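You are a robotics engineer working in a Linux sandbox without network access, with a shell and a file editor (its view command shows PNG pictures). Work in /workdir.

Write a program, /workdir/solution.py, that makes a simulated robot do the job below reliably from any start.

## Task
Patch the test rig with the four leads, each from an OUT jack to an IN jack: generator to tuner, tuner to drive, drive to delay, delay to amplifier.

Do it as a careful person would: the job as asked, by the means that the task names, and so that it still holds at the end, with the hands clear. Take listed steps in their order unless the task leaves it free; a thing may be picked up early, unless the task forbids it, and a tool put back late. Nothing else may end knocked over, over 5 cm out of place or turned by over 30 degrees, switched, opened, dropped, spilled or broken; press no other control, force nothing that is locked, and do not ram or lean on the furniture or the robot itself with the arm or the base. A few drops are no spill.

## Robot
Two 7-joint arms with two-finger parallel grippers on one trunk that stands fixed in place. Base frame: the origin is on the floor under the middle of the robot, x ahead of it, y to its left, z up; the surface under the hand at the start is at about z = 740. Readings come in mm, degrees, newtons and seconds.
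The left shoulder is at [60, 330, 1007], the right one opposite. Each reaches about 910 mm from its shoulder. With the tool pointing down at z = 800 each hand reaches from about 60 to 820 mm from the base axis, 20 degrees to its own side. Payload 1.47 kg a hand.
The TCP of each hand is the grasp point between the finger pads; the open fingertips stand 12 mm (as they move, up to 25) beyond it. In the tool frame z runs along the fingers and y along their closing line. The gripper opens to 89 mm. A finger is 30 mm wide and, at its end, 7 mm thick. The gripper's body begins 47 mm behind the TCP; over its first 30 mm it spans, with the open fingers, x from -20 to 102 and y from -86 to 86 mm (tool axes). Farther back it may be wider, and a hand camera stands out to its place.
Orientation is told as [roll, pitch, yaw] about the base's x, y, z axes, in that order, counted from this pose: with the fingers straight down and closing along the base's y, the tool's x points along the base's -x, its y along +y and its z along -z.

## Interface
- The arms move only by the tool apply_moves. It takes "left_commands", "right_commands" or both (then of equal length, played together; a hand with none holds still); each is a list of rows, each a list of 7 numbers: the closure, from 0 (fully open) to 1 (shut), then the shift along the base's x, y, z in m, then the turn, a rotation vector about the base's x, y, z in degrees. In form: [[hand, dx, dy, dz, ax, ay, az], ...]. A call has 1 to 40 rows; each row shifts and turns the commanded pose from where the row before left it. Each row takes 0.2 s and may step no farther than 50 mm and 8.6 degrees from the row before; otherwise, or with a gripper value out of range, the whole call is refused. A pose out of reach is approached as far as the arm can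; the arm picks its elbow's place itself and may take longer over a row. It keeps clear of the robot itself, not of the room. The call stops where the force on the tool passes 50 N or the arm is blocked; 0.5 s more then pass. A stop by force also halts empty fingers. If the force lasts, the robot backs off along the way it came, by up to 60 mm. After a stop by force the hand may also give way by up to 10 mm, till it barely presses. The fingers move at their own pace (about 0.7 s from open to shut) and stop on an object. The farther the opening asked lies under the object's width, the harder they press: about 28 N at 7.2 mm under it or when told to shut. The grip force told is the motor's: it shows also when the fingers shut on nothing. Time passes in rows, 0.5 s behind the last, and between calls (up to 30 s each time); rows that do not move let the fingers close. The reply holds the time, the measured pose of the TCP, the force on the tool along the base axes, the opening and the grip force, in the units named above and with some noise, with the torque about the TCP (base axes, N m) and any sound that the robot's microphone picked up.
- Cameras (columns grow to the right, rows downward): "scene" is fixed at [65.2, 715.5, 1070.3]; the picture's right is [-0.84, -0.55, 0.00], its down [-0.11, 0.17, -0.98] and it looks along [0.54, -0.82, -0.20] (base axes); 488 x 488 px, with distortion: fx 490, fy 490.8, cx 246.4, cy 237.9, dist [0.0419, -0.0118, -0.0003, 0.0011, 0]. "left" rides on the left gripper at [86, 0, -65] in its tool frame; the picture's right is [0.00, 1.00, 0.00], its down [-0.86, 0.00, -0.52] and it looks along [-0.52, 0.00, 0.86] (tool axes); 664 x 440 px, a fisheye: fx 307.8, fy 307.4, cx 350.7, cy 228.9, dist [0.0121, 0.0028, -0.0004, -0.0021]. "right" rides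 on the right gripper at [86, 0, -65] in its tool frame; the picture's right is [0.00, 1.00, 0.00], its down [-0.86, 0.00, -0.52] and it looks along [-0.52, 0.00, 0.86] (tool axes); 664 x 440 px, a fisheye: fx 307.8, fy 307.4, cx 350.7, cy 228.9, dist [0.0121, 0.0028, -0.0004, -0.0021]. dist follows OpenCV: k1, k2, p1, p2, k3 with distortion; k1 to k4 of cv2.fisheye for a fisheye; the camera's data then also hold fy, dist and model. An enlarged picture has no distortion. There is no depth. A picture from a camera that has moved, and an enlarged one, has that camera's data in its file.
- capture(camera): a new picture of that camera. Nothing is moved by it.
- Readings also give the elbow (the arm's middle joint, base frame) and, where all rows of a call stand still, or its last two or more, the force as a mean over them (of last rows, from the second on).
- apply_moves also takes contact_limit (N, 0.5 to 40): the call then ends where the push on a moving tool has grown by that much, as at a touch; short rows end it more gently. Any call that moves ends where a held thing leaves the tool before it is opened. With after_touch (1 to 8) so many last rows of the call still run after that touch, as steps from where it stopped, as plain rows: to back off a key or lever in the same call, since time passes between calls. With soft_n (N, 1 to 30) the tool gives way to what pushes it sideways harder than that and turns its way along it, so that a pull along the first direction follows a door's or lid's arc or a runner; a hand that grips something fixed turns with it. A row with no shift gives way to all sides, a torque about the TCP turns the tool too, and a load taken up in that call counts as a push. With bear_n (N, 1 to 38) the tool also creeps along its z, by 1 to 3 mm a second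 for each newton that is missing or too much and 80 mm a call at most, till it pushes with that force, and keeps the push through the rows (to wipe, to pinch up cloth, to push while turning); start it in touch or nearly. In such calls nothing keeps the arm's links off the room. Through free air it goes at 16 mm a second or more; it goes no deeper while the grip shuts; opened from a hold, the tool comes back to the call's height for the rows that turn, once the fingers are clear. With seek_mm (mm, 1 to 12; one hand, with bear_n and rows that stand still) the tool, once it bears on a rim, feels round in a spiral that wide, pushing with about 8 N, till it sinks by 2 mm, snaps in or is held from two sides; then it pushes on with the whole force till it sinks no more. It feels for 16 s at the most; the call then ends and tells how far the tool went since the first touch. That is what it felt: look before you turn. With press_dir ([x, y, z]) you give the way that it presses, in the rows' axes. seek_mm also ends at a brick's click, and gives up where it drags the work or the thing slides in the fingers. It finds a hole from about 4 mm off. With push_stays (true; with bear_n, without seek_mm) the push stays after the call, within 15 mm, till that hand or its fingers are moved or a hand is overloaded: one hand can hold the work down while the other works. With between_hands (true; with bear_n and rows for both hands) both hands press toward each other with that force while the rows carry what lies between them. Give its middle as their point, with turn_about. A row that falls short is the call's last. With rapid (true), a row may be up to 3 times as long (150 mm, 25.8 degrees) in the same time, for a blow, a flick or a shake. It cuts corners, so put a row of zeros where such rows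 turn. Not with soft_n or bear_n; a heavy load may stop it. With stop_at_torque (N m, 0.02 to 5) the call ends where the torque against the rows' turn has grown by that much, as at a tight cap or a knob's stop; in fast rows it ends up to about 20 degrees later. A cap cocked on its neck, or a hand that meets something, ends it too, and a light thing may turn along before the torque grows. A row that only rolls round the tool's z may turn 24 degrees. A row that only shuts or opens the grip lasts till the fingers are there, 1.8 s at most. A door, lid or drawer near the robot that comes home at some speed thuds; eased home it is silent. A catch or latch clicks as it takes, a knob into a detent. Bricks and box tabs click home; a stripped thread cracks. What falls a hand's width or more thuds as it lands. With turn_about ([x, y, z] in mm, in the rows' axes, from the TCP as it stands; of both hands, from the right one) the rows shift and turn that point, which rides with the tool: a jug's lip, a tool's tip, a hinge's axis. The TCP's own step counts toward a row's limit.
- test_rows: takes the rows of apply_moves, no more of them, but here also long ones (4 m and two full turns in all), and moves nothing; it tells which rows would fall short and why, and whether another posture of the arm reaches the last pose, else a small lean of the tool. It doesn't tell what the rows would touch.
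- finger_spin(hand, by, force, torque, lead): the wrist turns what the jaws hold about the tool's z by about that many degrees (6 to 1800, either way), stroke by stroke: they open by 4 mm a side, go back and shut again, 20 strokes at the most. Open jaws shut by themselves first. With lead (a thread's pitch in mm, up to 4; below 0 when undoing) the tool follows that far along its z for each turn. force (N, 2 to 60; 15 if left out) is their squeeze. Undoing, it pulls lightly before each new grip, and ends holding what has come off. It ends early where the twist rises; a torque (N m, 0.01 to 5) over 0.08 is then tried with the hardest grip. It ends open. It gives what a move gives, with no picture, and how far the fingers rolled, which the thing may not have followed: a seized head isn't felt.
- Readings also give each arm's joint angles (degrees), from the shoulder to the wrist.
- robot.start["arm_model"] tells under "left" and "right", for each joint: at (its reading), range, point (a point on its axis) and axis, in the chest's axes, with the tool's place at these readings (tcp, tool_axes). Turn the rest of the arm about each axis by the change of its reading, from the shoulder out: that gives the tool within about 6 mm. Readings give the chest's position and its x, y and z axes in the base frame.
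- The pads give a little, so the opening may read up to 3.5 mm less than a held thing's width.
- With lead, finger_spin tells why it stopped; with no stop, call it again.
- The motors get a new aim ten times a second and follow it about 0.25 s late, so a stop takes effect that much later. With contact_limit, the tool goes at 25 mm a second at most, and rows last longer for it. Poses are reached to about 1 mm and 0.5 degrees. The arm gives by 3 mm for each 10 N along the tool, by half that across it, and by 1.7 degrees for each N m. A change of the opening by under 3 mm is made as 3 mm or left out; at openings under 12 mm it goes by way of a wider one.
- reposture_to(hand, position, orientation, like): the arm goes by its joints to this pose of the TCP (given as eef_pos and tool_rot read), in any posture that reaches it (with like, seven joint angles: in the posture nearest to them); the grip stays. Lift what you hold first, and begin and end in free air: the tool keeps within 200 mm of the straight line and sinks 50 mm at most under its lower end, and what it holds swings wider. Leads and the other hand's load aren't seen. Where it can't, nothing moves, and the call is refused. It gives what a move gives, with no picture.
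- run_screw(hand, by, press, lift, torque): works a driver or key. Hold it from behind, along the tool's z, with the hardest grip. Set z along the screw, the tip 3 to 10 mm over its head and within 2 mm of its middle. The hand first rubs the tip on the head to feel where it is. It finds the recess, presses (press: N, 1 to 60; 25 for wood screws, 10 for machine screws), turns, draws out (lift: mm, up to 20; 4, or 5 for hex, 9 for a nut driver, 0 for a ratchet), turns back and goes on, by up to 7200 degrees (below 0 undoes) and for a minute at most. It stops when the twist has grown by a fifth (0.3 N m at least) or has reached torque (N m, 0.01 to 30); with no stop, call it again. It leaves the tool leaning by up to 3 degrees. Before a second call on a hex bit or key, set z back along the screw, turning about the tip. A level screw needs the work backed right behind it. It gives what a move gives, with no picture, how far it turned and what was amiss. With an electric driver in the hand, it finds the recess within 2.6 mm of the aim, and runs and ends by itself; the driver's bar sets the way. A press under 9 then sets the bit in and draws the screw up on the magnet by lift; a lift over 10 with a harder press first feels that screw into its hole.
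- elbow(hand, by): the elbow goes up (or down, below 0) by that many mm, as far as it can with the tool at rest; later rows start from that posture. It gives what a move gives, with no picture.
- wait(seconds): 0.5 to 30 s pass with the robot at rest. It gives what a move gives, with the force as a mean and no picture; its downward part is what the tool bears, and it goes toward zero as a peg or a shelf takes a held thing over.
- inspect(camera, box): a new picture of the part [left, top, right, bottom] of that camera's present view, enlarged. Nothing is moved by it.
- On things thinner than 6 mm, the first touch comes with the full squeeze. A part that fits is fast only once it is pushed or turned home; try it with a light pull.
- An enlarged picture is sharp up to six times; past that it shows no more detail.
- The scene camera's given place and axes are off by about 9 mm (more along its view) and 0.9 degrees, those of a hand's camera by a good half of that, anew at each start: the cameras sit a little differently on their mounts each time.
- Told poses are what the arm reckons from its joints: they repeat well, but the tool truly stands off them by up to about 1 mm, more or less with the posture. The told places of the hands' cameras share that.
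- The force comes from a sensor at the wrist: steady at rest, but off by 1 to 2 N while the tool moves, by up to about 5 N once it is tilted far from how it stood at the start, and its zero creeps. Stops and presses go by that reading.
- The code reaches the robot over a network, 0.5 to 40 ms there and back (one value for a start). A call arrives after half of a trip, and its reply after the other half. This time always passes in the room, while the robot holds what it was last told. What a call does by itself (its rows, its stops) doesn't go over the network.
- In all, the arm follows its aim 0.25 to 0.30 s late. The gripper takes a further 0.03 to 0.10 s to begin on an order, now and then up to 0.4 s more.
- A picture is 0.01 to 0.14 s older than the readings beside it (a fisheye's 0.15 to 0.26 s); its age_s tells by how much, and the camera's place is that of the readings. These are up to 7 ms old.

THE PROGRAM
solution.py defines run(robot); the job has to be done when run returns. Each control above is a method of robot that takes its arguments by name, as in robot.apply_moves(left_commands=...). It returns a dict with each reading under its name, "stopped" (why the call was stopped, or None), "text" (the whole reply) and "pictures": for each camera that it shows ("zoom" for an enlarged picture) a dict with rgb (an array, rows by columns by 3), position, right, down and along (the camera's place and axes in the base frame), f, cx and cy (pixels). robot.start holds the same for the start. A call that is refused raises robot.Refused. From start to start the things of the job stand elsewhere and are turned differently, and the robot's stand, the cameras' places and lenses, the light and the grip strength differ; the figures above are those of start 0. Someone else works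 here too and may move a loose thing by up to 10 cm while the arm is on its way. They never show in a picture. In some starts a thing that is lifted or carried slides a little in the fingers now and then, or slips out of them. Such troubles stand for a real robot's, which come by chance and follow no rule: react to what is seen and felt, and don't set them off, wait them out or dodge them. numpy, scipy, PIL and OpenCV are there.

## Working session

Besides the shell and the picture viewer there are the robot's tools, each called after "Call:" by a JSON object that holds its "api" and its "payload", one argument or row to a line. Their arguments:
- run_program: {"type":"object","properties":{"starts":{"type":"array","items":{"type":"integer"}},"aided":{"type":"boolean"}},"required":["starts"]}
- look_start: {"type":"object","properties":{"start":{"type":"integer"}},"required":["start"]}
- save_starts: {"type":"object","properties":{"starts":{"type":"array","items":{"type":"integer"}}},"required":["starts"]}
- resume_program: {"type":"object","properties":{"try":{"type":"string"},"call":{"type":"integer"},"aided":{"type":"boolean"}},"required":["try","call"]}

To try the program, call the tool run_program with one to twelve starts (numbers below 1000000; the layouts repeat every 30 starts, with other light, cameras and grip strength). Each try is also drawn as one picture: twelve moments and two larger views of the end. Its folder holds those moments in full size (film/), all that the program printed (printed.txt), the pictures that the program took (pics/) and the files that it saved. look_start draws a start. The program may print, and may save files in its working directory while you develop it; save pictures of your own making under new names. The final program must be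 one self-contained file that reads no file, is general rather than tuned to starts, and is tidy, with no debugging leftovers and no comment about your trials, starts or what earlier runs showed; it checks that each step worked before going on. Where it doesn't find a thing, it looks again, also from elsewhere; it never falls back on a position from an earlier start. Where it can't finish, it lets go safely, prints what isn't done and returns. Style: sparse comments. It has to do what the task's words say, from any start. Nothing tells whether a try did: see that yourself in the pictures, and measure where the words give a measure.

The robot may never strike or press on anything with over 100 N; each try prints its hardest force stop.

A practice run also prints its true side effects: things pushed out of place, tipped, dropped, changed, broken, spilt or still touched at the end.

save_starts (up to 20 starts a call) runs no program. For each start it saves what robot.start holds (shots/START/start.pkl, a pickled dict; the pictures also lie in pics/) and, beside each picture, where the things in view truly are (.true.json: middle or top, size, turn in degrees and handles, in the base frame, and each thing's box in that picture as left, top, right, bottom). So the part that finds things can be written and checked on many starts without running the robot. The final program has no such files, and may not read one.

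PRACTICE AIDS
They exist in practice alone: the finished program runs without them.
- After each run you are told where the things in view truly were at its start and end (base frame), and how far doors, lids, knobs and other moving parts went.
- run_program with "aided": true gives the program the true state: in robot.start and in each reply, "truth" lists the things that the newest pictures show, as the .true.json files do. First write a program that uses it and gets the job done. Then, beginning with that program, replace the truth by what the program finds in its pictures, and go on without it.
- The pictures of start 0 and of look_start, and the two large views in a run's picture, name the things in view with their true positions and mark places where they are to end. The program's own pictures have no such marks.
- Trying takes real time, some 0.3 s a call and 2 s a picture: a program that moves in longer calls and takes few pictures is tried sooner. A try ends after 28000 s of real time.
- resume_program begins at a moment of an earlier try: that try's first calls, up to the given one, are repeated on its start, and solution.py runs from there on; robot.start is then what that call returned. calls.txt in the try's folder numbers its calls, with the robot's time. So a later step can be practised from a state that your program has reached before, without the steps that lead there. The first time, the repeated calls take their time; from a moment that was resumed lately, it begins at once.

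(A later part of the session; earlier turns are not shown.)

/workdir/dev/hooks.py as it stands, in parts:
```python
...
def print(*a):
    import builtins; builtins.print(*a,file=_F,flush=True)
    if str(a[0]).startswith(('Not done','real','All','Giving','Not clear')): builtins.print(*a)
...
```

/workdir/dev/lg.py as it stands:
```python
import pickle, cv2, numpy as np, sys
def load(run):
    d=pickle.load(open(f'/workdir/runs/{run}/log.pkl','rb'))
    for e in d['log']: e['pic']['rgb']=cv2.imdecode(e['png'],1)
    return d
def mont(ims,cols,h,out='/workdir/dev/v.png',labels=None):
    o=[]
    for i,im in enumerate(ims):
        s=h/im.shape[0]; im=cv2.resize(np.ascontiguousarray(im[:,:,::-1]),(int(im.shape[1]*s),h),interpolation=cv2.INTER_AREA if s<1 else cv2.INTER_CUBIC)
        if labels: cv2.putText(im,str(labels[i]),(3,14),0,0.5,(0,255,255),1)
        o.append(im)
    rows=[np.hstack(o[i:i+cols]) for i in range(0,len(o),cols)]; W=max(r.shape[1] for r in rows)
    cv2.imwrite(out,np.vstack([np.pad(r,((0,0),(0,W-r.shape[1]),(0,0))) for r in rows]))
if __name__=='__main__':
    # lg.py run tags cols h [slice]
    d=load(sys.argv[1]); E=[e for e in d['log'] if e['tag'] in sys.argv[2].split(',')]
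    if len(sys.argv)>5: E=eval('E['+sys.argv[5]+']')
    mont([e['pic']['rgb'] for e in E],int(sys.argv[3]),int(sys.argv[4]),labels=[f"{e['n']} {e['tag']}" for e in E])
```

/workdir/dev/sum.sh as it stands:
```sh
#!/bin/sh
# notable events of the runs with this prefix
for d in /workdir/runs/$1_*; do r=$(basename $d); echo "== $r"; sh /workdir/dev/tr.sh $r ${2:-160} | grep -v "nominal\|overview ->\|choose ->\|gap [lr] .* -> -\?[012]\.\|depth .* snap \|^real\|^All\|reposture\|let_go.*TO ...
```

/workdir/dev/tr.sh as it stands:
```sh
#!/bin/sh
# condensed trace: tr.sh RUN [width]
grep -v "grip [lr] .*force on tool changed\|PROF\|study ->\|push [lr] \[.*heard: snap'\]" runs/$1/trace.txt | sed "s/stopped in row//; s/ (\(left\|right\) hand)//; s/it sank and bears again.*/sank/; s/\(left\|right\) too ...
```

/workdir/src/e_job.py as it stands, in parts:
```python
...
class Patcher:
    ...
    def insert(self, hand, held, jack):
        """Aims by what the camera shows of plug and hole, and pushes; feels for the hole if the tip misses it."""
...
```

Call:
{"api": "run_program", "payload": {
  "starts": [48,49,50,51,52,53,54,55,56,57,58,59],
  "aided": true
}}

```text
start 48: the program ran to its end; ended at 843 s after 496 calls; force stops 0; side effects: none; picture: runs/024_start48/film.png
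truly, at the start (base frame, mm): red patch lead middle [507.0, 212.0, 743.0]; red plug middle [627.0, 242.0, 747.0], turned -93.0 degrees; red plug middle [623.0, 172.0, 747.0], turned -93.0 degrees; yellow patch lead middle [487.0, 83.0, 743.0]; yellow plug middle [600.0, 131.0, 747.0], turned -84.0 degrees; yellow plug middle [608.0, 61.0, 747.0], turned -84.0 degrees; green patch lead middle [524.0, -54.0, 743.0]; green plug middle [644.0, -23.0, 747.0], turned -92.0 degrees; green plug middle [642.0, -93.0, 747.0], turned -92.0 degrees; purple patch lead middle [512.0, -246.0, 743.0]; purple plug middle [631.0, -214.0, 747.0], turned -91.0 degrees; purple plug middle [630.0, -284.0, 747.0], turned -91.0 degrees; cedar brace middle [520.0, 391.0, 745.0], turned 0.0 degrees; cedar brace middle [520.0, 433.0, 745.0], turned 0.0 degrees; cedar brace middle [600.0, 391.0, 745.0], turned 0.0 degrees; cedar brace middle [600.0, 433.0, 745.0], turned 0.0 degrees
truly, at the end (base frame, mm): red patch lead middle [584.0, 171.0, 772.0]; red plug middle [692.0, 270.0, 788.0], turned -90.0 degrees; red plug middle [692.0, 72.0, 788.0], turned -90.0 degrees; yellow patch lead middle [580.0, 105.0, 764.0]; yellow plug middle [692.0, 180.0, 788.0], turned -90.0 degrees; yellow plug middle [692.0, 32.0, 788.0], turned -90.0 degrees; green patch lead middle [581.0, 53.0, 768.0]; green plug middle [692.0, 140.0, 788.0], turned -90.0 degrees; green plug middle [692.0, -36.0, 788.0], turned -90.0 degrees; purple patch lead middle [577.0, -115.0, 765.0]; purple plug middle [692.0, -76.0, 788.0], turned -90.0 degrees; purple plug middle [692.0, -157.0, 788.0], turned -90.0 degrees; cedar brace middle [520.0, 391.0, 745.0], turned 0.0 degrees; cedar brace middle [520.0, 433.0,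 745.0], turned 0.0 degrees; finger brace middle [520.0, 475.0, 746.0], turned 0.0 degrees; cedar brace middle [600.0, 391.0, 745.0], turned 0.0 degrees
All four leads are patched.
real 981 calls 496

start 49: the program ran to its end; ended at 770 s after 454 calls; force stops 0; side effects: none; picture: runs/024_start49/film.png
truly, at the start (base frame, mm): red patch lead middle [502.0, 260.0, 743.0]; red plug middle [607.0, 325.0, 747.0], turned -74.0 degrees; red plug middle [626.0, 258.0, 747.0], turned -74.0 degrees; yellow patch lead middle [484.0, 57.0, 743.0]; yellow plug middle [594.0, 113.0, 747.0], turned -79.0 degrees; yellow plug middle [607.0, 45.0, 747.0], turned -80.0 degrees; green patch lead middle [466.0, -13.0, 745.0]; green plug middle [590.0, -18.0, 747.0], turned -103.0 degrees; green plug middle [568.0, -78.0, 747.0], turned -108.0 degrees; purple patch lead middle [489.0, -133.0, 743.0]; purple plug middle [612.0, -138.0, 747.0], turned -109.0 degrees; purple plug middle [590.0, -204.0, 747.0], turned -109.0 degrees; cedar brace middle [520.0, 391.0, 745.0], turned 0.0 degrees; cedar brace middle [520.0, 433.0, 745.0], turned 0.0 degrees; cedar brace middle [600.0, 391.0, 745.0], turned 0.0 degrees; cedar brace middle [600.0, 433.0, 745.0], turned 0.0 degrees
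truly, at the end (base frame, mm): red patch lead middle [585.0, 170.0, 767.0]; red plug middle [692.0, 270.0, 788.0], turned -90.0 degrees; red plug middle [692.0, 72.0, 788.0], turned -90.0 degrees; yellow patch lead middle [580.0, 105.0, 764.0]; yellow plug middle [692.0, 180.0, 788.0], turned -90.0 degrees; yellow plug middle [692.0, 32.0, 788.0], turned -90.0 degrees; green patch lead middle [581.0, 54.0, 768.0]; green plug middle [692.0, 140.0, 788.0], turned -90.0 degrees; green plug middle [692.0, -36.0, 788.0], turned -90.0 degrees; purple patch lead middle [577.0, -116.0, 765.0]; purple plug middle [692.0, -76.0, 788.0], turned -90.0 degrees; purple plug middle [692.0, -158.0, 788.0], turned -90.0 degrees; cedar brace middle [520.0, 391.0, 745.0], turned 0.0 degrees; cedar brace middle [520.0, 433.0, 745.0], turned 0.0 degrees; finger brace middle [520.0, 475.0, 746.0], turned 0.0 degrees; cedar brace middle [600.0, 391.0, 745.0], turned 0.0 degrees
All four leads are patched.
real 935 calls 454

start 50: the program ran to its end; ended at 772 s after 444 calls; force stops 0; side effects: none; picture: runs/024_start50/film.png
truly, at the start (base frame, mm): red patch lead middle [518.0, 153.0, 743.0]; red plug middle [612.0, 233.0, 747.0], turned -66.0 degrees; red plug middle [641.0, 170.0, 747.0], turned -65.0 degrees; yellow patch lead middle [468.0, 33.0, 744.0]; yellow plug middle [591.0, 85.0, 747.0], turned -80.0 degrees; yellow plug middle [578.0, 8.0, 747.0], turned -80.0 degrees; green patch lead middle [487.0, -63.0, 745.0]; green plug middle [609.0, -85.0, 747.0], turned -114.0 degrees; green plug middle [577.0, -146.0, 747.0], turned -119.0 degrees; purple patch lead middle [525.0, -196.0, 743.0]; purple plug middle [642.0, -236.0, 747.0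], turned -125.0 degrees; purple plug middle [601.0, -293.0, 747.0], turned -125.0 degrees; cedar brace middle [520.0, 341.0, 745.0], turned 0.0 degrees; cedar brace middle [520.0, 383.0, 745.0], turned 0.0 degrees; cedar brace middle [600.0, 341.0, 745.0], turned 0.0 degrees; cedar brace middle [600.0, 383.0, 745.0], turned 0.0 degrees
truly, at the end (base frame, mm): red patch lead middle [586.0, 120.0, 765.0]; red plug middle [692.0, 220.0, 788.0], turned -90.0 degrees; red plug middle [692.0, 22.0, 788.0], turned -90.0 degrees; yellow patch lead middle [595.0, 75.0, 768.0]; yellow plug middle [692.0, 130.0, 788.0], turned -90.0 degrees; yellow plug middle [692.0, -18.0, 788.0], turned -91.0 degrees; green patch lead middle [583.0, 8.0, 771.0]; green plug middle [692.0, 90.0, 788.0], turned -90.0 degrees; green plug middle [692.0, -86.0, 788.0], turned -90.0 degrees; purple patch lead middle [577.0, -166.0, 765.0]; purple plug middle [692.0, -126.0, 788.0], turned -90.0 degrees; purple plug middle [692.0, -208.0, 788.0], turned -90.0 degrees; cedar brace middle [520.0, 383.0, 745.0], turned 0.0 degrees; cedar brace middle [520.0, 341.0, 745.0], turned 0.0 degrees; finger brace middle [520.0, 425.0, 746.0], turned 0.0 degrees; finger brace middle [520.0, 465.0, 746.0], turned 0.0 degrees
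All four leads are patched.
real 965 calls 444

start 51: the program ran to its end; ended at 907 s after 513 calls; force stops 0; side effects: none; picture: runs/024_start51/film.png
truly, at the start (base frame, mm): red patch lead middle [514.0, 35.0, 743.0]; red plug middle [618.0, 102.0, 747.0], turned -74.0 degrees; red plug middle [638.0, 35.0, 747.0], turned -74.0 degrees; yellow patch lead middle [473.0, -65.0, 743.0]; yellow plug middle [595.0, -44.0, 747.0], turned -97.0 degrees; yellow plug middle [587.0, -113.0, 747.0], turned -97.0 degrees; green patch lead middle [496.0, -222.0, 743.0]; green plug middle [617.0, -197.0, 747.0], turned -95.0 degrees; green plug middle [612.0, -267.0, 747.0], turned -95.0 degrees; purple patch lead middle [476.0, -360.0, 743.0]; purple plug middle [593.0, -318.0, 747.0], turned -87.0 degrees; purple plug middle [597.0, -388.0, 747.0], turned -87.0 degrees; cedar brace middle [520.0, 241.0, 745.0], turned 0.0 degrees; cedar brace middle [520.0, 283.0, 745.0], turned 0.0 degrees; cedar brace middle [600.0, 241.0, 745.0], turned 0.0 degrees; finger brace middle [520.0, 325.0, 746.0], turned 0.0 degrees
truly, at the end (base frame, mm): red patch lead middle [585.0, 20.0, 768.0]; red plug middle [692.0, 120.0, 788.0], turned -90.0 degrees; red plug middle [692.0, -78.0, 788.0], turned -90.0 degrees; yellow patch lead middle [580.0, -45.0, 764.0]; yellow plug middle [692.0, 30.0, 788.0], turned -90.0 degrees; yellow plug middle [692.0, -118.0, 788.0], turned -90.0 degrees; green patch lead middle [581.0, -97.0, 768.0]; green plug middle [692.0, -10.0, 788.0], turned -90.0 degrees; green plug middle [692.0, -186.0, 788.0], turned -89.0 degrees; purple patch lead middle [585.0, -244.0, 764.0]; purple plug middle [692.0, -226.0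, 788.0], turned -90.0 degrees; purple plug middle [692.0, -308.0, 788.0], turned -90.0 degrees; finger brace middle [520.0, 365.0, 746.0], turned 0.0 degrees; finger brace middle [520.0, 405.0, 746.0], turned 0.0 degrees; finger brace middle [520.0, 325.0, 746.0], turned 0.0 degrees; cedar brace middle [520.0, 283.0, 745.0], turned 0.0 degrees
All four leads are patched.
real 1129 calls 513

start 52: the program ran to its end; ended at 754 s after 445 calls; force stops 0; side effects: none; picture: runs/024_start52/film.png
truly, at the start (base frame, mm): red patch lead middle [516.0, 292.0, 743.0]; red plug middle [643.0, 292.0, 747.0], turned -112.0 degrees; red plug middle [617.0, 227.0, 747.0], turned -112.0 degrees; yellow patch lead middle [494.0, 112.0, 743.0]; yellow plug middle [616.0, 134.0, 747.0], turned -96.0 degrees; yellow plug middle [608.0, 64.0, 747.0], turned -96.0 degrees; green patch lead middle [475.0, -53.0, 743.0]; green plug middle [597.0, -68.0, 747.0], turned -114.0 degrees; green plug middle [569.0, -133.0, 747.0], turned -114.0 degrees; purple patch lead middle [517.0, -222.0, 743.0]; purple plug middle [633.0, -182.0, 747.0], turned -88.0 degrees; purple plug middle [636.0, -252.0, 747.0], turned -88.0 degrees; cedar brace middle [520.0, 342.0, 745.0], turned -2.0 degrees; cedar brace middle [520.0, 383.0, 745.0], turned 0.0 degrees; cedar brace middle [600.0, 341.0, 745.0], turned 0.0 degrees; finger brace middle [520.0, 425.0, 746.0], turned 0.0 degrees
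truly, at the end (base frame, mm): red patch lead middle [585.0, 115.0, 768.0]; red plug middle [692.0, 220.0, 788.0], turned -90.0 degrees; red plug middle [692.0, 22.0, 788.0], turned -90.0 degrees; yellow patch lead middle [580.0, 55.0, 764.0]; yellow plug middle [692.0, 130.0, 788.0], turned -90.0 degrees; yellow plug middle [692.0, -18.0, 788.0], turned -90.0 degrees; green patch lead middle [581.0, 4.0, 768.0]; green plug middle [692.0, 90.0, 788.0], turned -90.0 degrees; green plug middle [692.0, -86.0, 788.0], turned -90.0 degrees; purple patch lead middle [577.0, -165.0, 765.0]; purple plug middle [692.0, -126.0, 788.0], turned -90.0 degrees; purple plug middle [692.0, -208.0, 788.0], turned -90.0 degrees; cedar brace middle [520.0, 383.0, 745.0], turned 0.0 degrees; cedar brace middle [520.0, 342.0, 745.0], turned -2.0 degrees; finger brace middle [520.0, 425.0, 746.0], turned 0.0 degrees; finger brace middle [520.0, 465.0, 746.0], turned 0.0 degrees
All four leads are patched.
real 878 calls 445

start 53: the program ran to its end; ended at 1014 s after 594 calls; force stops 0; side effects: none; picture: runs/024_start53/film.png
truly, at the start (base frame, mm): red patch lead middle [415.0, 277.0, 743.0]; red plug middle [532.0, 316.0, 747.0], turned -88.0 degrees; red plug middle [535.0, 246.0, 747.0], turned -88.0 degrees; yellow patch lead middle [471.0, 103.0, 746.0]; yellow plug middle [580.0, 167.0, 747.0], turned -78.0 degrees; yellow plug middle [591.0, 97.0, 747.0], turned -73.0 degrees; green patch lead middle [487.0, 9.0, 744.0]; green plug middle [604.0, 29.0, 747.0], turned -98.0 degrees; green plug middle [605.0, -35.0, 747.0], turned -95.0 degrees; purple patch lead middle [507.0, -137.0, 743.0]; purple plug middle [619.0, -86.0, 747.0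], turned -82.0 degrees; purple plug middle [629.0, -155.0, 747.0], turned -82.0 degrees; cedar brace middle [520.0, 441.0, 745.0], turned 0.0 degrees; cedar brace middle [520.0, 483.0, 745.0], turned 0.0 degrees; cedar brace middle [600.0, 441.0, 745.0], turned 0.0 degrees
truly, at the end (base frame, mm): red patch lead middle [585.0, 219.0, 767.0]; red plug middle [692.0, 320.0, 788.0], turned -90.0 degrees; red plug middle [692.0, 122.0, 788.0], turned -90.0 degrees; yellow patch lead middle [580.0, 156.0, 765.0]; yellow plug middle [692.0, 230.0, 788.0], turned -90.0 degrees; yellow plug middle [692.0, 82.0, 788.0], turned -90.0 degrees; green patch lead middle [583.0, 103.0, 765.0]; green plug middle [692.0, 190.0, 788.0], turned -90.0 degrees; green plug middle [692.0, 14.0, 788.0], turned -89.0 degrees; purple patch lead middle [596.0, -26.0, 767.0]; purple plug middle [692.0, -26.0, 788.0], turned -90.0 degrees; purple plug middle [692.0, -108.0, 788.0], turned -90.0 degrees; cedar brace middle [520.0, 441.0, 745.0], turned 0.0 degrees; cedar brace middle [520.0, 483.0, 745.0], turned 0.0 degrees; cedar brace middle [600.0, 441.0, 745.0], turned 0.0 degrees; cedar brace middle [600.0, 483.0, 745.0], turned 0.0 degrees
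All four leads are patched.
real 1280 calls 594

start 54: the program ran to its end; ended at 774 s after 457 calls; force stops 0; side effects: none; picture: runs/024_start54/film.png
truly, at the start (base frame, mm): red patch lead middle [481.0, 233.0, 745.0]; red plug middle [600.0, 272.0, 747.0], turned -85.0 degrees; red plug middle [598.0, 205.0, 747.0], turned -90.0 degrees; yellow patch lead middle [515.0, 159.0, 743.0]; yellow plug middle [639.0, 153.0, 747.0], turned -107.0 degrees; yellow plug middle [615.0, 87.0, 747.0], turned -110.0 degrees; green patch lead middle [491.0, -123.0, 743.0]; green plug middle [599.0, -63.0, 747.0], turned -77.0 degrees; green plug middle [614.0, -132.0, 747.0], turned -77.0 degrees; purple patch lead middle [491.0, -228.0, 743.0]; purple plug middle [614.0, -221.0, 747.0], turned -103.0 degrees; purple plug middle [598.0, -289.0, 747.0], turned -103.0 degrees; cedar brace middle [520.0, 341.0, 745.0], turned 0.0 degrees; cedar brace middle [520.0, 383.0, 745.0], turned 0.0 degrees; cedar brace middle [600.0, 341.0, 745.0], turned 0.0 degrees; finger brace middle [520.0, 425.0, 746.0], turned 0.0 degrees
truly, at the end (base frame, mm): red patch lead middle [585.0, 120.0, 768.0]; red plug middle [692.0, 220.0, 788.0], turned -90.0 degrees; red plug middle [692.0, 22.0, 788.0], turned -90.0 degrees; yellow patch lead middle [580.0, 55.0, 764.0]; yellow plug middle [692.0, 130.0, 788.0], turned -90.0 degrees; yellow plug middle [692.0, -18.0, 788.0], turned -90.0 degrees; green patch lead middle [581.0, 4.0, 768.0]; green plug middle [692.0, 90.0, 788.0], turned -90.0 degrees; green plug middle [692.0, -86.0, 788.0], turned -90.0 degrees; purple patch lead middle [577.0, -165.0, 765.0]; purple plug middle [692.0, -126.0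, 788.0], turned -90.0 degrees; purple plug middle [692.0, -208.0, 788.0], turned -90.0 degrees; cedar brace middle [520.0, 383.0, 745.0], turned 0.0 degrees; cedar brace middle [520.0, 341.0, 745.0], turned 0.0 degrees; finger brace middle [520.0, 425.0, 746.0], turned 0.0 degrees; finger brace middle [520.0, 465.0, 746.0], turned 0.0 degrees
All four leads are patched.
real 906 calls 457

start 55: the program ran to its end; ended at 848 s after 497 calls; force stops 0; side effects: none; picture: runs/024_start55/film.png
truly, at the start (base frame, mm): red patch lead middle [510.0, 245.0, 744.0]; red plug middle [603.0, 323.0, 747.0], turned -65.0 degrees; red plug middle [635.0, 260.0, 747.0], turned -70.0 degrees; yellow patch lead middle [471.0, 150.0, 743.0]; yellow plug middle [592.0, 130.0, 747.0], turned -115.0 degrees; yellow plug middle [562.0, 66.0, 747.0], turned -118.0 degrees; green patch lead middle [515.0, 26.0, 743.0]; green plug middle [633.0, -12.0, 747.0], turned -125.0 degrees; green plug middle [593.0, -70.0, 747.0], turned -125.0 degrees; purple patch lead middle [510.0, -228.0, 743.0]; purple plug middle [631.0, -205.0, 747.0], turned -96.0 degrees; purple plug middle [624.0, -274.0, 747.0], turned -96.0 degrees; cedar brace middle [520.0, 391.0, 745.0], turned 0.0 degrees; cedar brace middle [520.0, 433.0, 745.0], turned 0.0 degrees; cedar brace middle [600.0, 391.0, 745.0], turned 0.0 degrees; finger brace middle [520.0, 475.0, 746.0], turned 0.0 degrees
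truly, at the end (base frame, mm): red patch lead middle [584.0, 170.0, 769.0]; red plug middle [692.0, 270.0, 788.0], turned -90.0 degrees; red plug middle [692.0, 72.0, 788.0], turned -90.0 degrees; yellow patch lead middle [580.0, 107.0, 764.0]; yellow plug middle [692.0, 180.0, 788.0], turned -90.0 degrees; yellow plug middle [692.0, 32.0, 788.0], turned -90.0 degrees; green patch lead middle [581.0, 54.0, 769.0]; green plug middle [692.0, 140.0, 788.0], turned -90.0 degrees; green plug middle [692.0, -36.0, 788.0], turned -90.0 degrees; purple patch lead middle [577.0, -116.0, 765.0]; purple plug middle [692.0, -76.0, 788.0], turned -90.0 degrees; purple plug middle [692.0, -158.0, 788.0], turned -90.0 degrees; cedar brace middle [520.0, 391.0, 745.0], turned 0.0 degrees; cedar brace middle [520.0, 433.0, 745.0], turned 0.0 degrees; finger brace middle [520.0, 475.0, 746.0], turned 0.0 degrees; cedar brace middle [600.0, 391.0, 745.0], turned 0.0 degrees
All four leads are patched.
real 992 calls 497

start 56: the program ran to its end; ended at 761 s after 446 calls; force stops 0; side effects: none; picture: runs/024_start56/film.png
truly, at the start (base frame, mm): red patch lead middle [512.0, 274.0, 743.0]; red plug middle [633.0, 293.0, 747.0], turned -98.0 degrees; red plug middle [624.0, 223.0, 747.0], turned -98.0 degrees; yellow patch lead middle [524.0, 110.0, 743.0]; yellow plug middle [641.0, 71.0, 747.0], turned -125.0 degrees; yellow plug middle [601.0, 13.0, 747.0], turned -125.0 degrees; green patch lead middle [481.0, -115.0, 743.0]; green plug middle [594.0, -66.0, 747.0], turned -83.0 degrees; green plug middle [603.0, -136.0, 747.0], turned -83.0 degrees; purple patch lead middle [497.0, -227.0, 743.0]; purple plug middle [615.0, -192.0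, 747.0], turned -90.0 degrees; purple plug middle [615.0, -262.0, 747.0], turned -90.0 degrees
truly, at the end (base frame, mm): red patch lead middle [585.0, 120.0, 767.0]; red plug middle [692.0, 220.0, 788.0], turned -90.0 degrees; red plug middle [692.0, 22.0, 788.0], turned -90.0 degrees; yellow patch lead middle [580.0, 55.0, 764.0]; yellow plug middle [692.0, 130.0, 788.0], turned -90.0 degrees; yellow plug middle [692.0, -18.0, 788.0], turned -90.0 degrees; green patch lead middle [581.0, 4.0, 768.0]; green plug middle [692.0, 90.0, 788.0], turned -90.0 degrees; green plug middle [692.0, -85.0, 788.0], turned -91.0 degrees; purple patch lead middle [577.0, -166.0, 765.0]; purple plug middle [692.0, -126.0, 788.0], turned -90.0 degrees; purple plug middle [692.0, -208.0, 788.0], turned -90.0 degrees; cedar brace middle [520.0, 383.0, 745.0], turned 0.0 degrees; cedar brace middle [520.0, 341.0, 745.0], turned 0.0 degrees; finger brace middle [520.0, 425.0, 746.0], turned 0.0 degrees; finger brace middle [520.0, 465.0, 746.0], turned 0.0 degrees
All four leads are patched.
real 880 calls 446

start 57: the program ran to its end; ended at 1202 s after 696 calls; force stops 0; side effects: none; picture: runs/024_start57/film.png
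truly, at the start (base frame, mm): red patch lead middle [465.0, 164.0, 743.0]; red plug middle [553.0, 250.0, 747.0], turned -62.0 degrees; red plug middle [586.0, 189.0, 747.0], turned -62.0 degrees; yellow patch lead middle [481.0, 36.0, 743.0]; yellow plug middle [582.0, 107.0, 747.0], turned -71.0 degrees; yellow plug middle [605.0, 41.0, 747.0], turned -71.0 degrees; green patch lead middle [514.0, -135.0, 744.0]; green plug middle [634.0, -106.0, 747.0], turned -93.0 degrees; green plug middle [630.0, -174.0, 747.0], turned -94.0 degrees; purple patch lead middle [472.0, -222.0, 745.0]; purple plug middle [591.0, -236.0, 747.0], turned -115.0 degrees; purple plug middle [569.0, -303.0, 747.0], turned -111.0 degrees; cedar brace middle [520.0, 341.0, 745.0], turned 0.0 degrees; cedar brace middle [520.0, 383.0, 745.0], turned 0.0 degrees
truly, at the end (base frame, mm): red patch lead middle [585.0, 120.0, 767.0]; red plug middle [692.0, 220.0, 788.0], turned -90.0 degrees; red plug middle [692.0, 22.0, 788.0], turned -90.0 degrees; yellow patch lead middle [580.0, 55.0, 764.0]; yellow plug middle [692.0, 130.0, 788.0], turned -90.0 degrees; yellow plug middle [692.0, -18.0, 788.0], turned -90.0 degrees; green patch lead middle [595.0, -22.0, 769.0]; green plug middle [692.0, 90.0, 788.0], turned -89.0 degrees; green plug middle [679.0, -175.0, 748.0], turned -150.0 degrees; purple patch lead middle [584.0, -136.0, 775.0]; purple plug middle [692.0, -126.0, 788.0], turned -90.0 degrees; purple plug middle [692.0, -208.0, 788.0], turned -90.0 degrees; cedar brace middle [520.0, 383.0, 745.0], turned 0.0 degrees; cedar brace middle [520.0, 341.0, 745.0], turned 0.0 degrees; finger brace middle [520.0, 425.0, 746.0], turned 0.0 degrees; finger brace middle [520.0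, 465.0, 746.0], turned 0.0 degrees
Not done: drive to delay
real 1296 calls 696

start 58: the program ran to its end; ended at 794 s after 462 calls; force stops 0; side effects: none; picture: runs/024_start58/film.png
truly, at the start (base frame, mm): red patch lead middle [482.0, 211.0, 743.0]; red plug middle [605.0, 202.0, 747.0], turned -110.0 degrees; red plug middle [581.0, 137.0, 747.0], turned -110.0 degrees; yellow patch lead middle [506.0, 72.0, 743.0]; yellow plug middle [629.0, 63.0, 747.0], turned -111.0 degrees; yellow plug middle [604.0, -2.0, 747.0], turned -111.0 degrees; green patch lead middle [523.0, -181.0, 743.0]; green plug middle [599.0, -83.0, 747.0], turned -55.0 degrees; green plug middle [640.0, -140.0, 747.0], turned -55.0 degrees; purple patch lead middle [449.0, -261.0, 745.0]; purple plug middle [568.0, -233.0, 747.0], turned -93.0 degrees; purple plug middle [566.0, -302.0, 747.0], turned -93.0 degrees; cedar brace middle [520.0, 291.0, 745.0], turned 0.0 degrees; cedar brace middle [520.0, 333.0, 745.0], turned 0.0 degrees; cedar brace middle [600.0, 291.0, 745.0], turned 0.0 degrees
truly, at the end (base frame, mm): red patch lead middle [585.0, 70.0, 767.0]; red plug middle [692.0, 170.0, 788.0], turned -90.0 degrees; red plug middle [692.0, -28.0, 788.0], turned -90.0 degrees; yellow patch lead middle [580.0, 5.0, 764.0]; yellow plug middle [692.0, 80.0, 788.0], turned -90.0 degrees; yellow plug middle [692.0, -68.0, 788.0], turned -90.0 degrees; green patch lead middle [581.0, -46.0, 768.0]; green plug middle [692.0, 40.0, 788.0], turned -90.0 degrees; green plug middle [692.0, -136.0, 788.0], turned -90.0 degrees; purple patch lead middle [577.0, -216.0, 765.0]; purple plug middle [692.0, -176.0, 788.0], turned -90.0 degrees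; purple plug middle [692.0, -258.0, 788.0], turned -90.0 degrees; finger brace middle [520.0, 375.0, 746.0], turned 0.0 degrees; finger brace middle [520.0, 415.0, 746.0], turned 0.0 degrees; cedar brace middle [520.0, 333.0, 745.0], turned 0.0 degrees; finger brace middle [520.0, 455.0, 746.0], turned 0.0 degrees
All four leads are patched.
real 939 calls 462

start 59: the program ran to its end; ended at 852 s after 499 calls; force stops 0; side effects: none; picture: runs/024_start59/film.png
truly, at the start (base frame, mm): red patch lead middle [443.0, 162.0, 743.0]; red plug middle [554.0, 215.0, 747.0], turned -81.0 degrees; red plug middle [565.0, 146.0, 747.0], turned -81.0 degrees; yellow patch lead middle [469.0, -7.0, 744.0]; yellow plug middle [568.0, 70.0, 747.0], turned -68.0 degrees; yellow plug middle [590.0, 4.0, 747.0], turned -68.0 degrees; green patch lead middle [483.0, -62.0, 744.0]; green plug middle [607.0, -50.0, 747.0], turned -101.0 degrees; green plug middle [592.0, -118.0, 747.0], turned -102.0 degrees; purple patch lead middle [502.0, -239.0, 743.0]; purple plug middle [612.0, -182.0, 747.0], turned -79.0 degrees; purple plug middle [625.0, -251.0, 747.0], turned -79.0 degrees; cedar brace middle [520.0, 341.0, 745.0], turned 0.0 degrees; cedar brace middle [520.0, 383.0, 745.0], turned 0.0 degrees; cedar brace middle [600.0, 341.0, 745.0], turned 0.0 degrees; finger brace middle [520.0, 425.0, 746.0], turned 0.0 degrees
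truly, at the end (base frame, mm): red patch lead middle [586.0, 120.0, 765.0]; red plug middle [692.0, 220.0, 788.0], turned -90.0 degrees; red plug middle [692.0, 22.0, 788.0], turned -90.0 degrees; yellow patch lead middle [594.0, 75.0, 768.0]; yellow plug middle [692.0, 130.0, 788.0], turned -90.0 degrees; yellow plug middle [692.0, -18.0, 788.0], turned -90.0 degrees; green patch lead middle [583.0, 8.0, 771.0]; green plug middle [692.0, 90.0, 788.0], turned -90.0 degrees; green plug middle [692.0, -85.0, 788.0], turned -90.0 degrees; purple patch lead middle [577.0, -166.0, 765.0]; purple plug middle [692.0, -126.0, 788.0], turned -90.0 degrees; purple plug middle [692.0, -208.0, 788.0], turned -90.0 degrees; cedar brace middle [520.0, 383.0, 745.0], turned 0.0 degrees; cedar brace middle [520.0, 341.0, 745.0], turned 0.0 degrees; finger brace middle [520.0, 425.0, 746.0], turned 0.0 degrees; finger brace middle [520.0, 465.0, 746.0], turned 0.0 degrees
All four leads are patched.
real 1040 calls 499
```

```bash
cd /workdir && sh dev/sum.sh 024 150 12 | grep -v "insert.*TOUCH"; sh dev/tr.sh 024_start57 200 | grep -v nominal | sed -n '22,62p'
```

```text
== 024_start48
[390] carry l red[625.5 166.7]y-16 along -73 G[555.2 188.1 742.3]y-14o14 lift 0.0 to G[495.3 202.8 742.3]y-14o0
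[412] carry l red[550.6 159.5]y-39 along -20 G[535.1 172.1]y-39o20 lift 0.0 to G[488.3 145.5]y-30o0
== 024_start49
== 024_start50
== 024_start51
[289] carry r yellow[597.3 -39.6]y14 along 8 G[605. -37.7]y14o20 lift 0.0 to G[631.9 -1.7]y14o0
[411] carry r green[ 601.7 -239.6]y-60 along 8 G[ 605.7 -246.5]y-60o20 lift 0.0 to G[ 607. -183.6]y-30o0
[434] carry r green[ 600.8 -183.2]y-48 along -28 G[ 582. -162.5]y-48o20 lift 4.8 to G[ 539.9 -133.2]y-30o0
== 024_start52
== 024_start53
 [289] connect l [623.5 229.1 830. ] [ 0. -9.9 -0.1] F [ 0. 0.7 -0.2] w 14.0 [' 34: TOUCH
Trying again: the left hand did not get to [630. 229. 809.]: 34: the force on the tool changed by as much as was asked; the commanded pose now lies on
 [293] set_opening l [623.3 225.4 831. ] [ -0.4 -10.2 -0.4] F [ 0.3 -0.1 0. ] w 25.6 ['heard: thud']
[404] carry r green[605.9 -38.3]y-55 along 8 G[610.6 -44.8]y-55o20 lift 0.0 to G[631.6 29.8]y-30o0
Trying again: the green plug is no longer where it was
[491] carry l green[631.8 30.6]y-28 along -89 G[550.2 67.8 742.3]y-20o14 lift 0.0 to G[477.1 94.5 742.3]y-20o0
[513] carry l green[572.8 32.1]y-33 along -32 G[546. 49.7]y-33o20 lift 0.0 to G[525. 72.2]y-30o0
== 024_start54
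== 024_start55
[188] carry l yellow[564.9 57.6]y-48 along -12 G[556.9 66.6]y-48o20 lift 4.8 to G[591.4 75.7]y-30o0
[416] carry r green[594.9 -65.7]y-57 along -32 G[577.3 -39.]y-57o20 lift 0.0 to G[586.1 -13.7]y-30o0
== 024_start56
== 024_start57
Trying again: there is no hold on the green lead
 [369] push r [ 674.8 -128.1 820.6] [ 0.2 -9.1 -0.3] F [-0.5 -0.9 0.5] w 0.0 [' 4: held thing left tool; commanded pose is now the']
[369] push r depth 20.3 NOSNAP [ 0.2 -9.1 -0.3] n 13 peak 11 side 4 snapat [] back [ 2. -0. 0.7] F [-0.3 -0.4 0.9] 
[375] gap r delay OUT@-126 -> 11.6
[396] press_home r delay OUT@-126 11.6 -> None
Trying again: there is no hold on the green lead
Not done: drive to delay
== 024_start58
== 024_start59
[341] carry r green[605.8 -41.8]y-39 along 0 G[605.8 -41.8]y-39o20 lift 0.0 to G[623.8 -65.9]y-30o0
[419] carry r green[ 587.9 -115.]y-55 along -28 G[571.9 -92.]y-55o20 lift 0.0 to G[599.6 -65.1]y-30o0
[282] push r depth 31.5 snap [ 1.8 -10.9 -1. ] n 22 peak 20 side 4 snapat ['30.6'] back [-9.9 4.9 -2.4] F [-2.5 0.4 -2.2] 
[289] gap l drive OUT@90 -> 0.0
[295] overview -> p[ 540 -252]y-70r40 p[ 585 -188]y-75r40 g[ 654 -176]y-50r40
[295] choose -> (green[ 653.7 -175.8]y-50 delay IN@-87)
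Trying again: there is no hold on the green lead
[304] overview -> p[ 540 -252]y-70r40 p[ 585 -189]y-75r40 g[ 654 -176]y-50r40
[304] choose -> (green[ 653.7 -176.4]y-50 delay IN@-87)
Trying again: there is no hold on the green lead
[313] overview -> p[ 540 -252]y-70r40 p[ 586 -186]y-70r40 g[ 654 -176]y-50r40
[313] choose -> (green[ 653.7 -175.8]y-50 delay IN@-87)
Trying again: there is no hold on the green lead
[322] overview -> p[ 540 -253]y-70r40 p[ 586 -187]y-70r40 g[ 654 -177]y-50r40
[322] choose -> (green[ 653.7 -177.]y-50 delay IN@-87)
Trying again: there is no hold on the green lead
[331] overview -> p[ 540 -251]y-70r40 p[ 586 -187]y-70r40 g[ 654 -175]y-50r40
[331] choose -> (green[ 653.7 -175.1]y-50 delay IN@-87)
Trying again: there is no hold on the green lead
[340] overview -> p[ 540 -251]y-70r40 p[ 585 -187]y-75r40 g[ 654 -175]y-50r40
[340] choose -> (purple[ 585.1 -187.3]y-75 delay OUT@-126)
 [369] push r [ 674.8 -128.1 820.6] [ 0.2 -9.1 -0.3] F [-0.5 -0.9 0.5] w 0.0 [' 4: held thing left tool; commanded pose is now the']
[369] push r depth 20.3 NOSNAP [ 0.2 -9.1 -0.3] n 13 peak 11 side 4 snapat [] back [ 2. -0. 0.7] F [-0.3 -0.4 0.9] 
[375] gap r delay OUT@-126 -> 11.6
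[392] push r depth 29.5 snap [ -0.8 -10.6 0. ] n 14 peak 21 side 4 snapat ['28.6'] back [-8.8 0.8 -4.5] F [-2.2 1.5 0.2] 
[396] press_home r delay OUT@-126 11.6 -> None
[398] gap r delay OUT@-126 -> 0.3
[404] overview -> p[ 534 -229]y-70r40 g[ 680 -175]y-70r40
[404] choose -> (purple[ 534.1 -229.2]y-70 amplifier IN@-208)
[437] push r depth 32.4 snap [ 0.9 -19.8 0. ] n 16 peak 10 side 2 snapat ['32.4'] back [-3.7 1. -1.7] F [-0.6 -0.2 -0.8] 
[443] gap r amplifier IN@-208 -> 0.0
[449] overview -> g[ 679 -177]y-65r40
[449] choose -> (green[ 679.1 -176.9]y-65 delay IN@-87)
Trying again: there is no hold on the green lead
[458] overview -> g[ 678 -177]y-70r40
[458] choose -> (green[ 678.1 -177.3]y-70 delay IN@-87)
Trying again: there is no hold on the green lead
[467] overview -> g[ 679 -176]y-65r40
[467] choose -> (green[ 679.1 -176.5]y-65 delay IN@-87)
Trying again: there is no hold on the green lead
[476] overview -> g[ 679 -177]y-65r40
[476] choose -> (green[ 679.1 -176.9]y-65 delay IN@-87)
Trying again: there is no hold on the green lead
```

View /workdir/runs/024_start57/film.png

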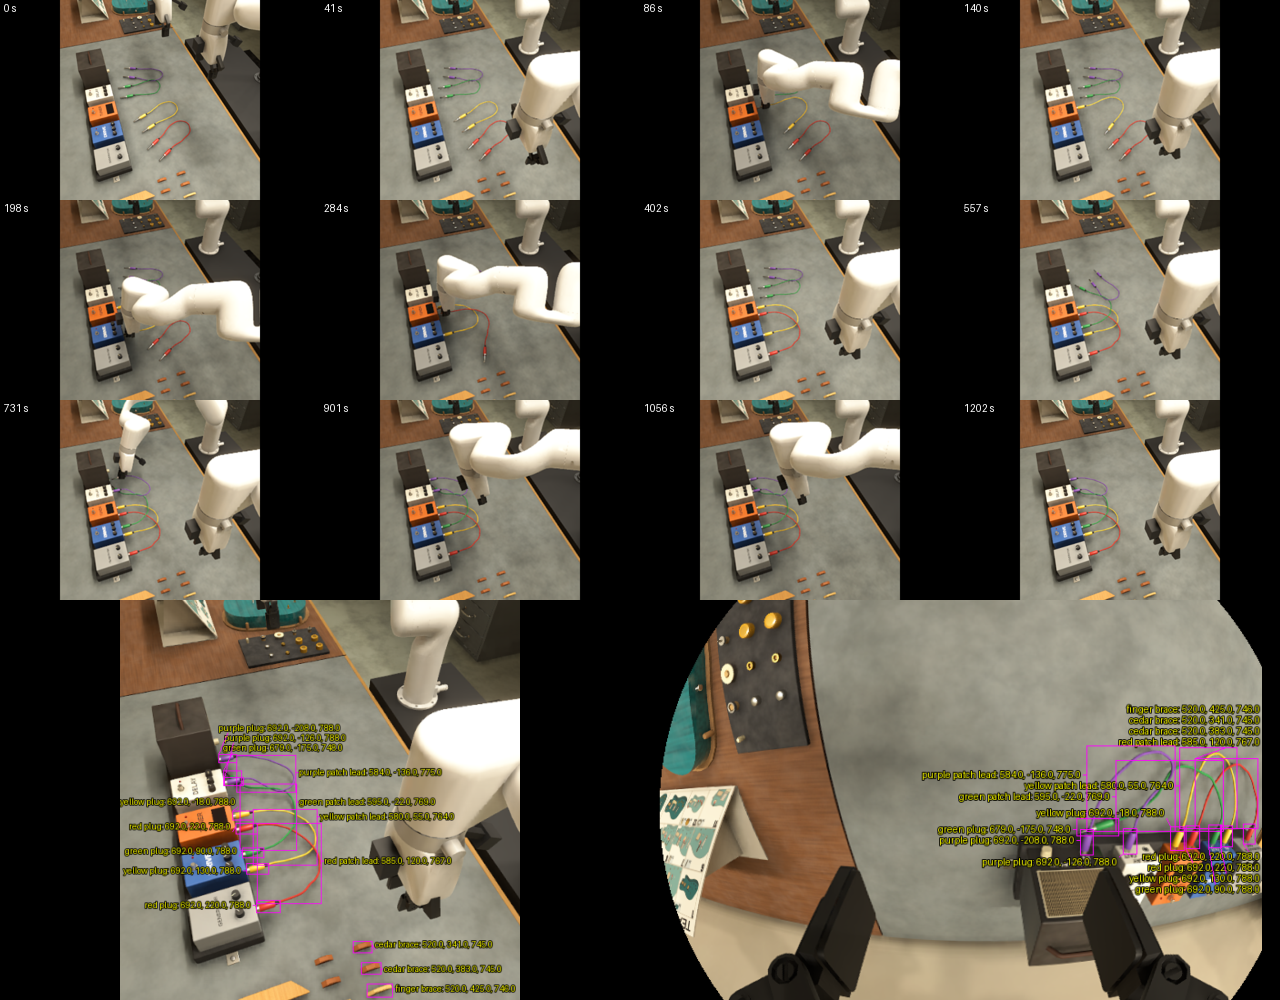

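```bash
cd /workdir && sh dev/tr.sh 024_start53 220 | grep -v nominal | sed -n '19,44p'; python3 - <<'E'
import sys; sys.path.insert(0,'dev')
from lg import *
ims=[];lab=[]
for r,lo,hi in (('024_start57',243,300),('024_start57',345,358),('024_start57',449,456),('024_start53',278,304),('024_start53',425,436)):
    d=load(r)
    for e in d['log']:
        if lo<=e['n']<=hi and e['tag'] in('study','take_plug','insert'): ims.append(e['pic']['rgb']);lab.append(f"{r[-2:]} {e['n']}")
mont(ims,4,330,labels=lab)
E
```

```text
[232] overview -> g[606 -38]y-5r23 g[604 27]y-10r40 y[590 94]y15r40 y[582 168]y15r4
[232] choose -> (yellow[589.6 94.2]y15 tuner OUT@81)
[267] push l depth 31.1 snap [ 0.4 -10.6 0.3] n 20 peak 17 side 2 snapat ['29.5'] back [-6.8 -2.6 -2.6] F [-4.5 0.8 0.2] 
[273] gap l tuner OUT@81 -> 0.6
[279] overview -> g[608 -37]y-10r20 g[654 7]y-15r30 y[604 194]y30r40
[279] choose -> (yellow[604.4 193.8]y30 drive IN@229)
 [289] connect l [623.5 229.1 830. ] [ 0. -9.9 -0.1] F [ 0. 0.7 -0.2] w 14.0 [' 34: TOUCH
Trying again: the left hand did not get to [630. 229. 809.]: 34: the force on the tool changed by as much as was asked; the commanded pose now lies on the row's line, as far along as the tool got
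 [290] let_go l [623.5 226. 830.9] [-0.1 -9.9 0. ] F [ 0.3 0.3 -0.7] w 14.0 [' 2: TOUCH
 [291] let_go l [623.4 224.1 831.3] [ 0. -9.9 -0.2] F [ 0.1 0.2 -0.4] w 14.0 [' 1: TOUCH
 [292] let_go l [623.6 227. 831.4] [ 0. -9.9 0. ] F [ 0.5 0.2 -0.6] w 14.0 [' 2: TOUCH
 [293] set_opening l [623.3 225.4 831. ] [ -0.4 -10.2 -0.4] F [ 0.3 -0.1 0. ] w 25.6 ['heard: thud']
[302] overview -> g[606 -40]y-30r16 g[640 12]y-30r25 y[660 230]y30r40
[302] choose -> (yellow[660.4 230.4]y30 drive IN@229)
[336] push l depth 30.3 snap [-0.7 -8.9 0.1] n 19 peak 16 side 3 snapat ['30.0'] back [-6.1 -1.5 -3.6] F [-2.8 0.9 1.1] 
[342] gap l drive IN@229 -> 0.3
[348] overview -> g[606 -39]y-35r16 g[632 17]y-35r40
[348] choose -> (green[631.8 16.8]y-35 drive OUT@189)
[387] push l depth 31.2 snap [ -0.8 -12.1 0.8] n 23 peak 25 side 4 snapat ['31.1'] back [-11.7 -2.7 -5.4] F [-1.8 1.5 0.4] 
[393] gap l drive OUT@189 -> 0.3
[399] overview -> g[605 -37]y-55r4
[399] choose -> (green[604.9 -37.5]y-55 delay IN@13)
[404] carry r green[605.9 -38.3]y-55 along 8 G[610.6 -44.8]y-55o20 lift 0.0 to G[631.6 29.8]y-30o0
 [418] reposture right [ -88. 48. 113. 106. -43. 95. -151.]
[423] overview -> g[632 29]y-30r5
[423] choose -> (green[632.4 28.9]y-30 delay IN@13)
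```

View /workdir/dev/v.png

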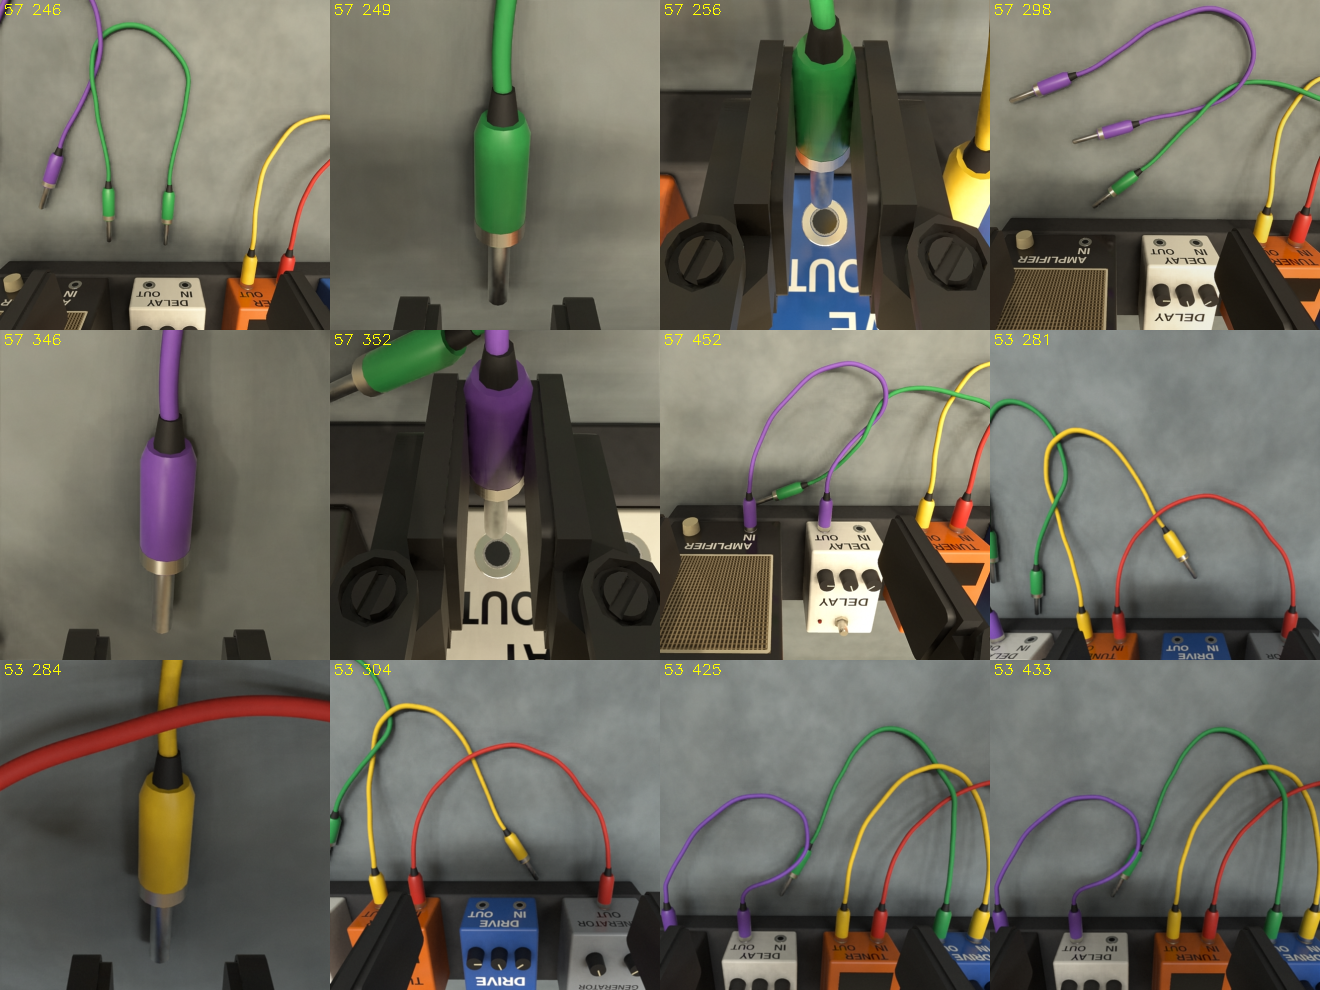

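```bash
cd /workdir && cat > solution.py <<'E'
import numpy as np, time
def run(robot):
    def series(label,n=14):
        out=[]
        for i in range(n):
            r=robot.test_rows(left_commands=[[1,0,0,0,0,0,0]])
            if 'left_eef_pos' not in r: r=robot.inspect(camera='left',box=[300,200,310,210])
            if 'left_eef_pos' not in r: r=robot.wait(seconds=0.5)
            out.append((r['time'],r['left_eef_pos'][1],r['left_force'][1],r['left_joint angles']))
            time.sleep(0.02)
        return out
    o=series('',24)
    for x in o: print(*x)
    def amp(label):
        o=series('',12); print(label,'ptp y %.1f F %.1f'%(np.ptp([x[1] for x in o]),np.ptp([x[2] for x in o])),o[-1][3])
    robot.apply_moves(left_commands=[[1,-0.01,0,0,0,0,0]]*3+[[1,0,0,0,0,0,0]]*4); amp('x-30')
    robot.apply_moves(left_commands=[[1,0,0,-0.005,0,0,0]]*7+[[1,0,0,0,0,0,0]]*4); amp('z-35')
    robot.apply_moves(left_commands=[[0.7,0,0,0,0,0,0]]*6); amp('open')
    robot.apply_moves(left_commands=[[0.7,0,0,0.005,0,0,0]]*10+[[0.7,0,0,0,0,0,0]]*4); amp('up')
E
```

```text
(no output)
```

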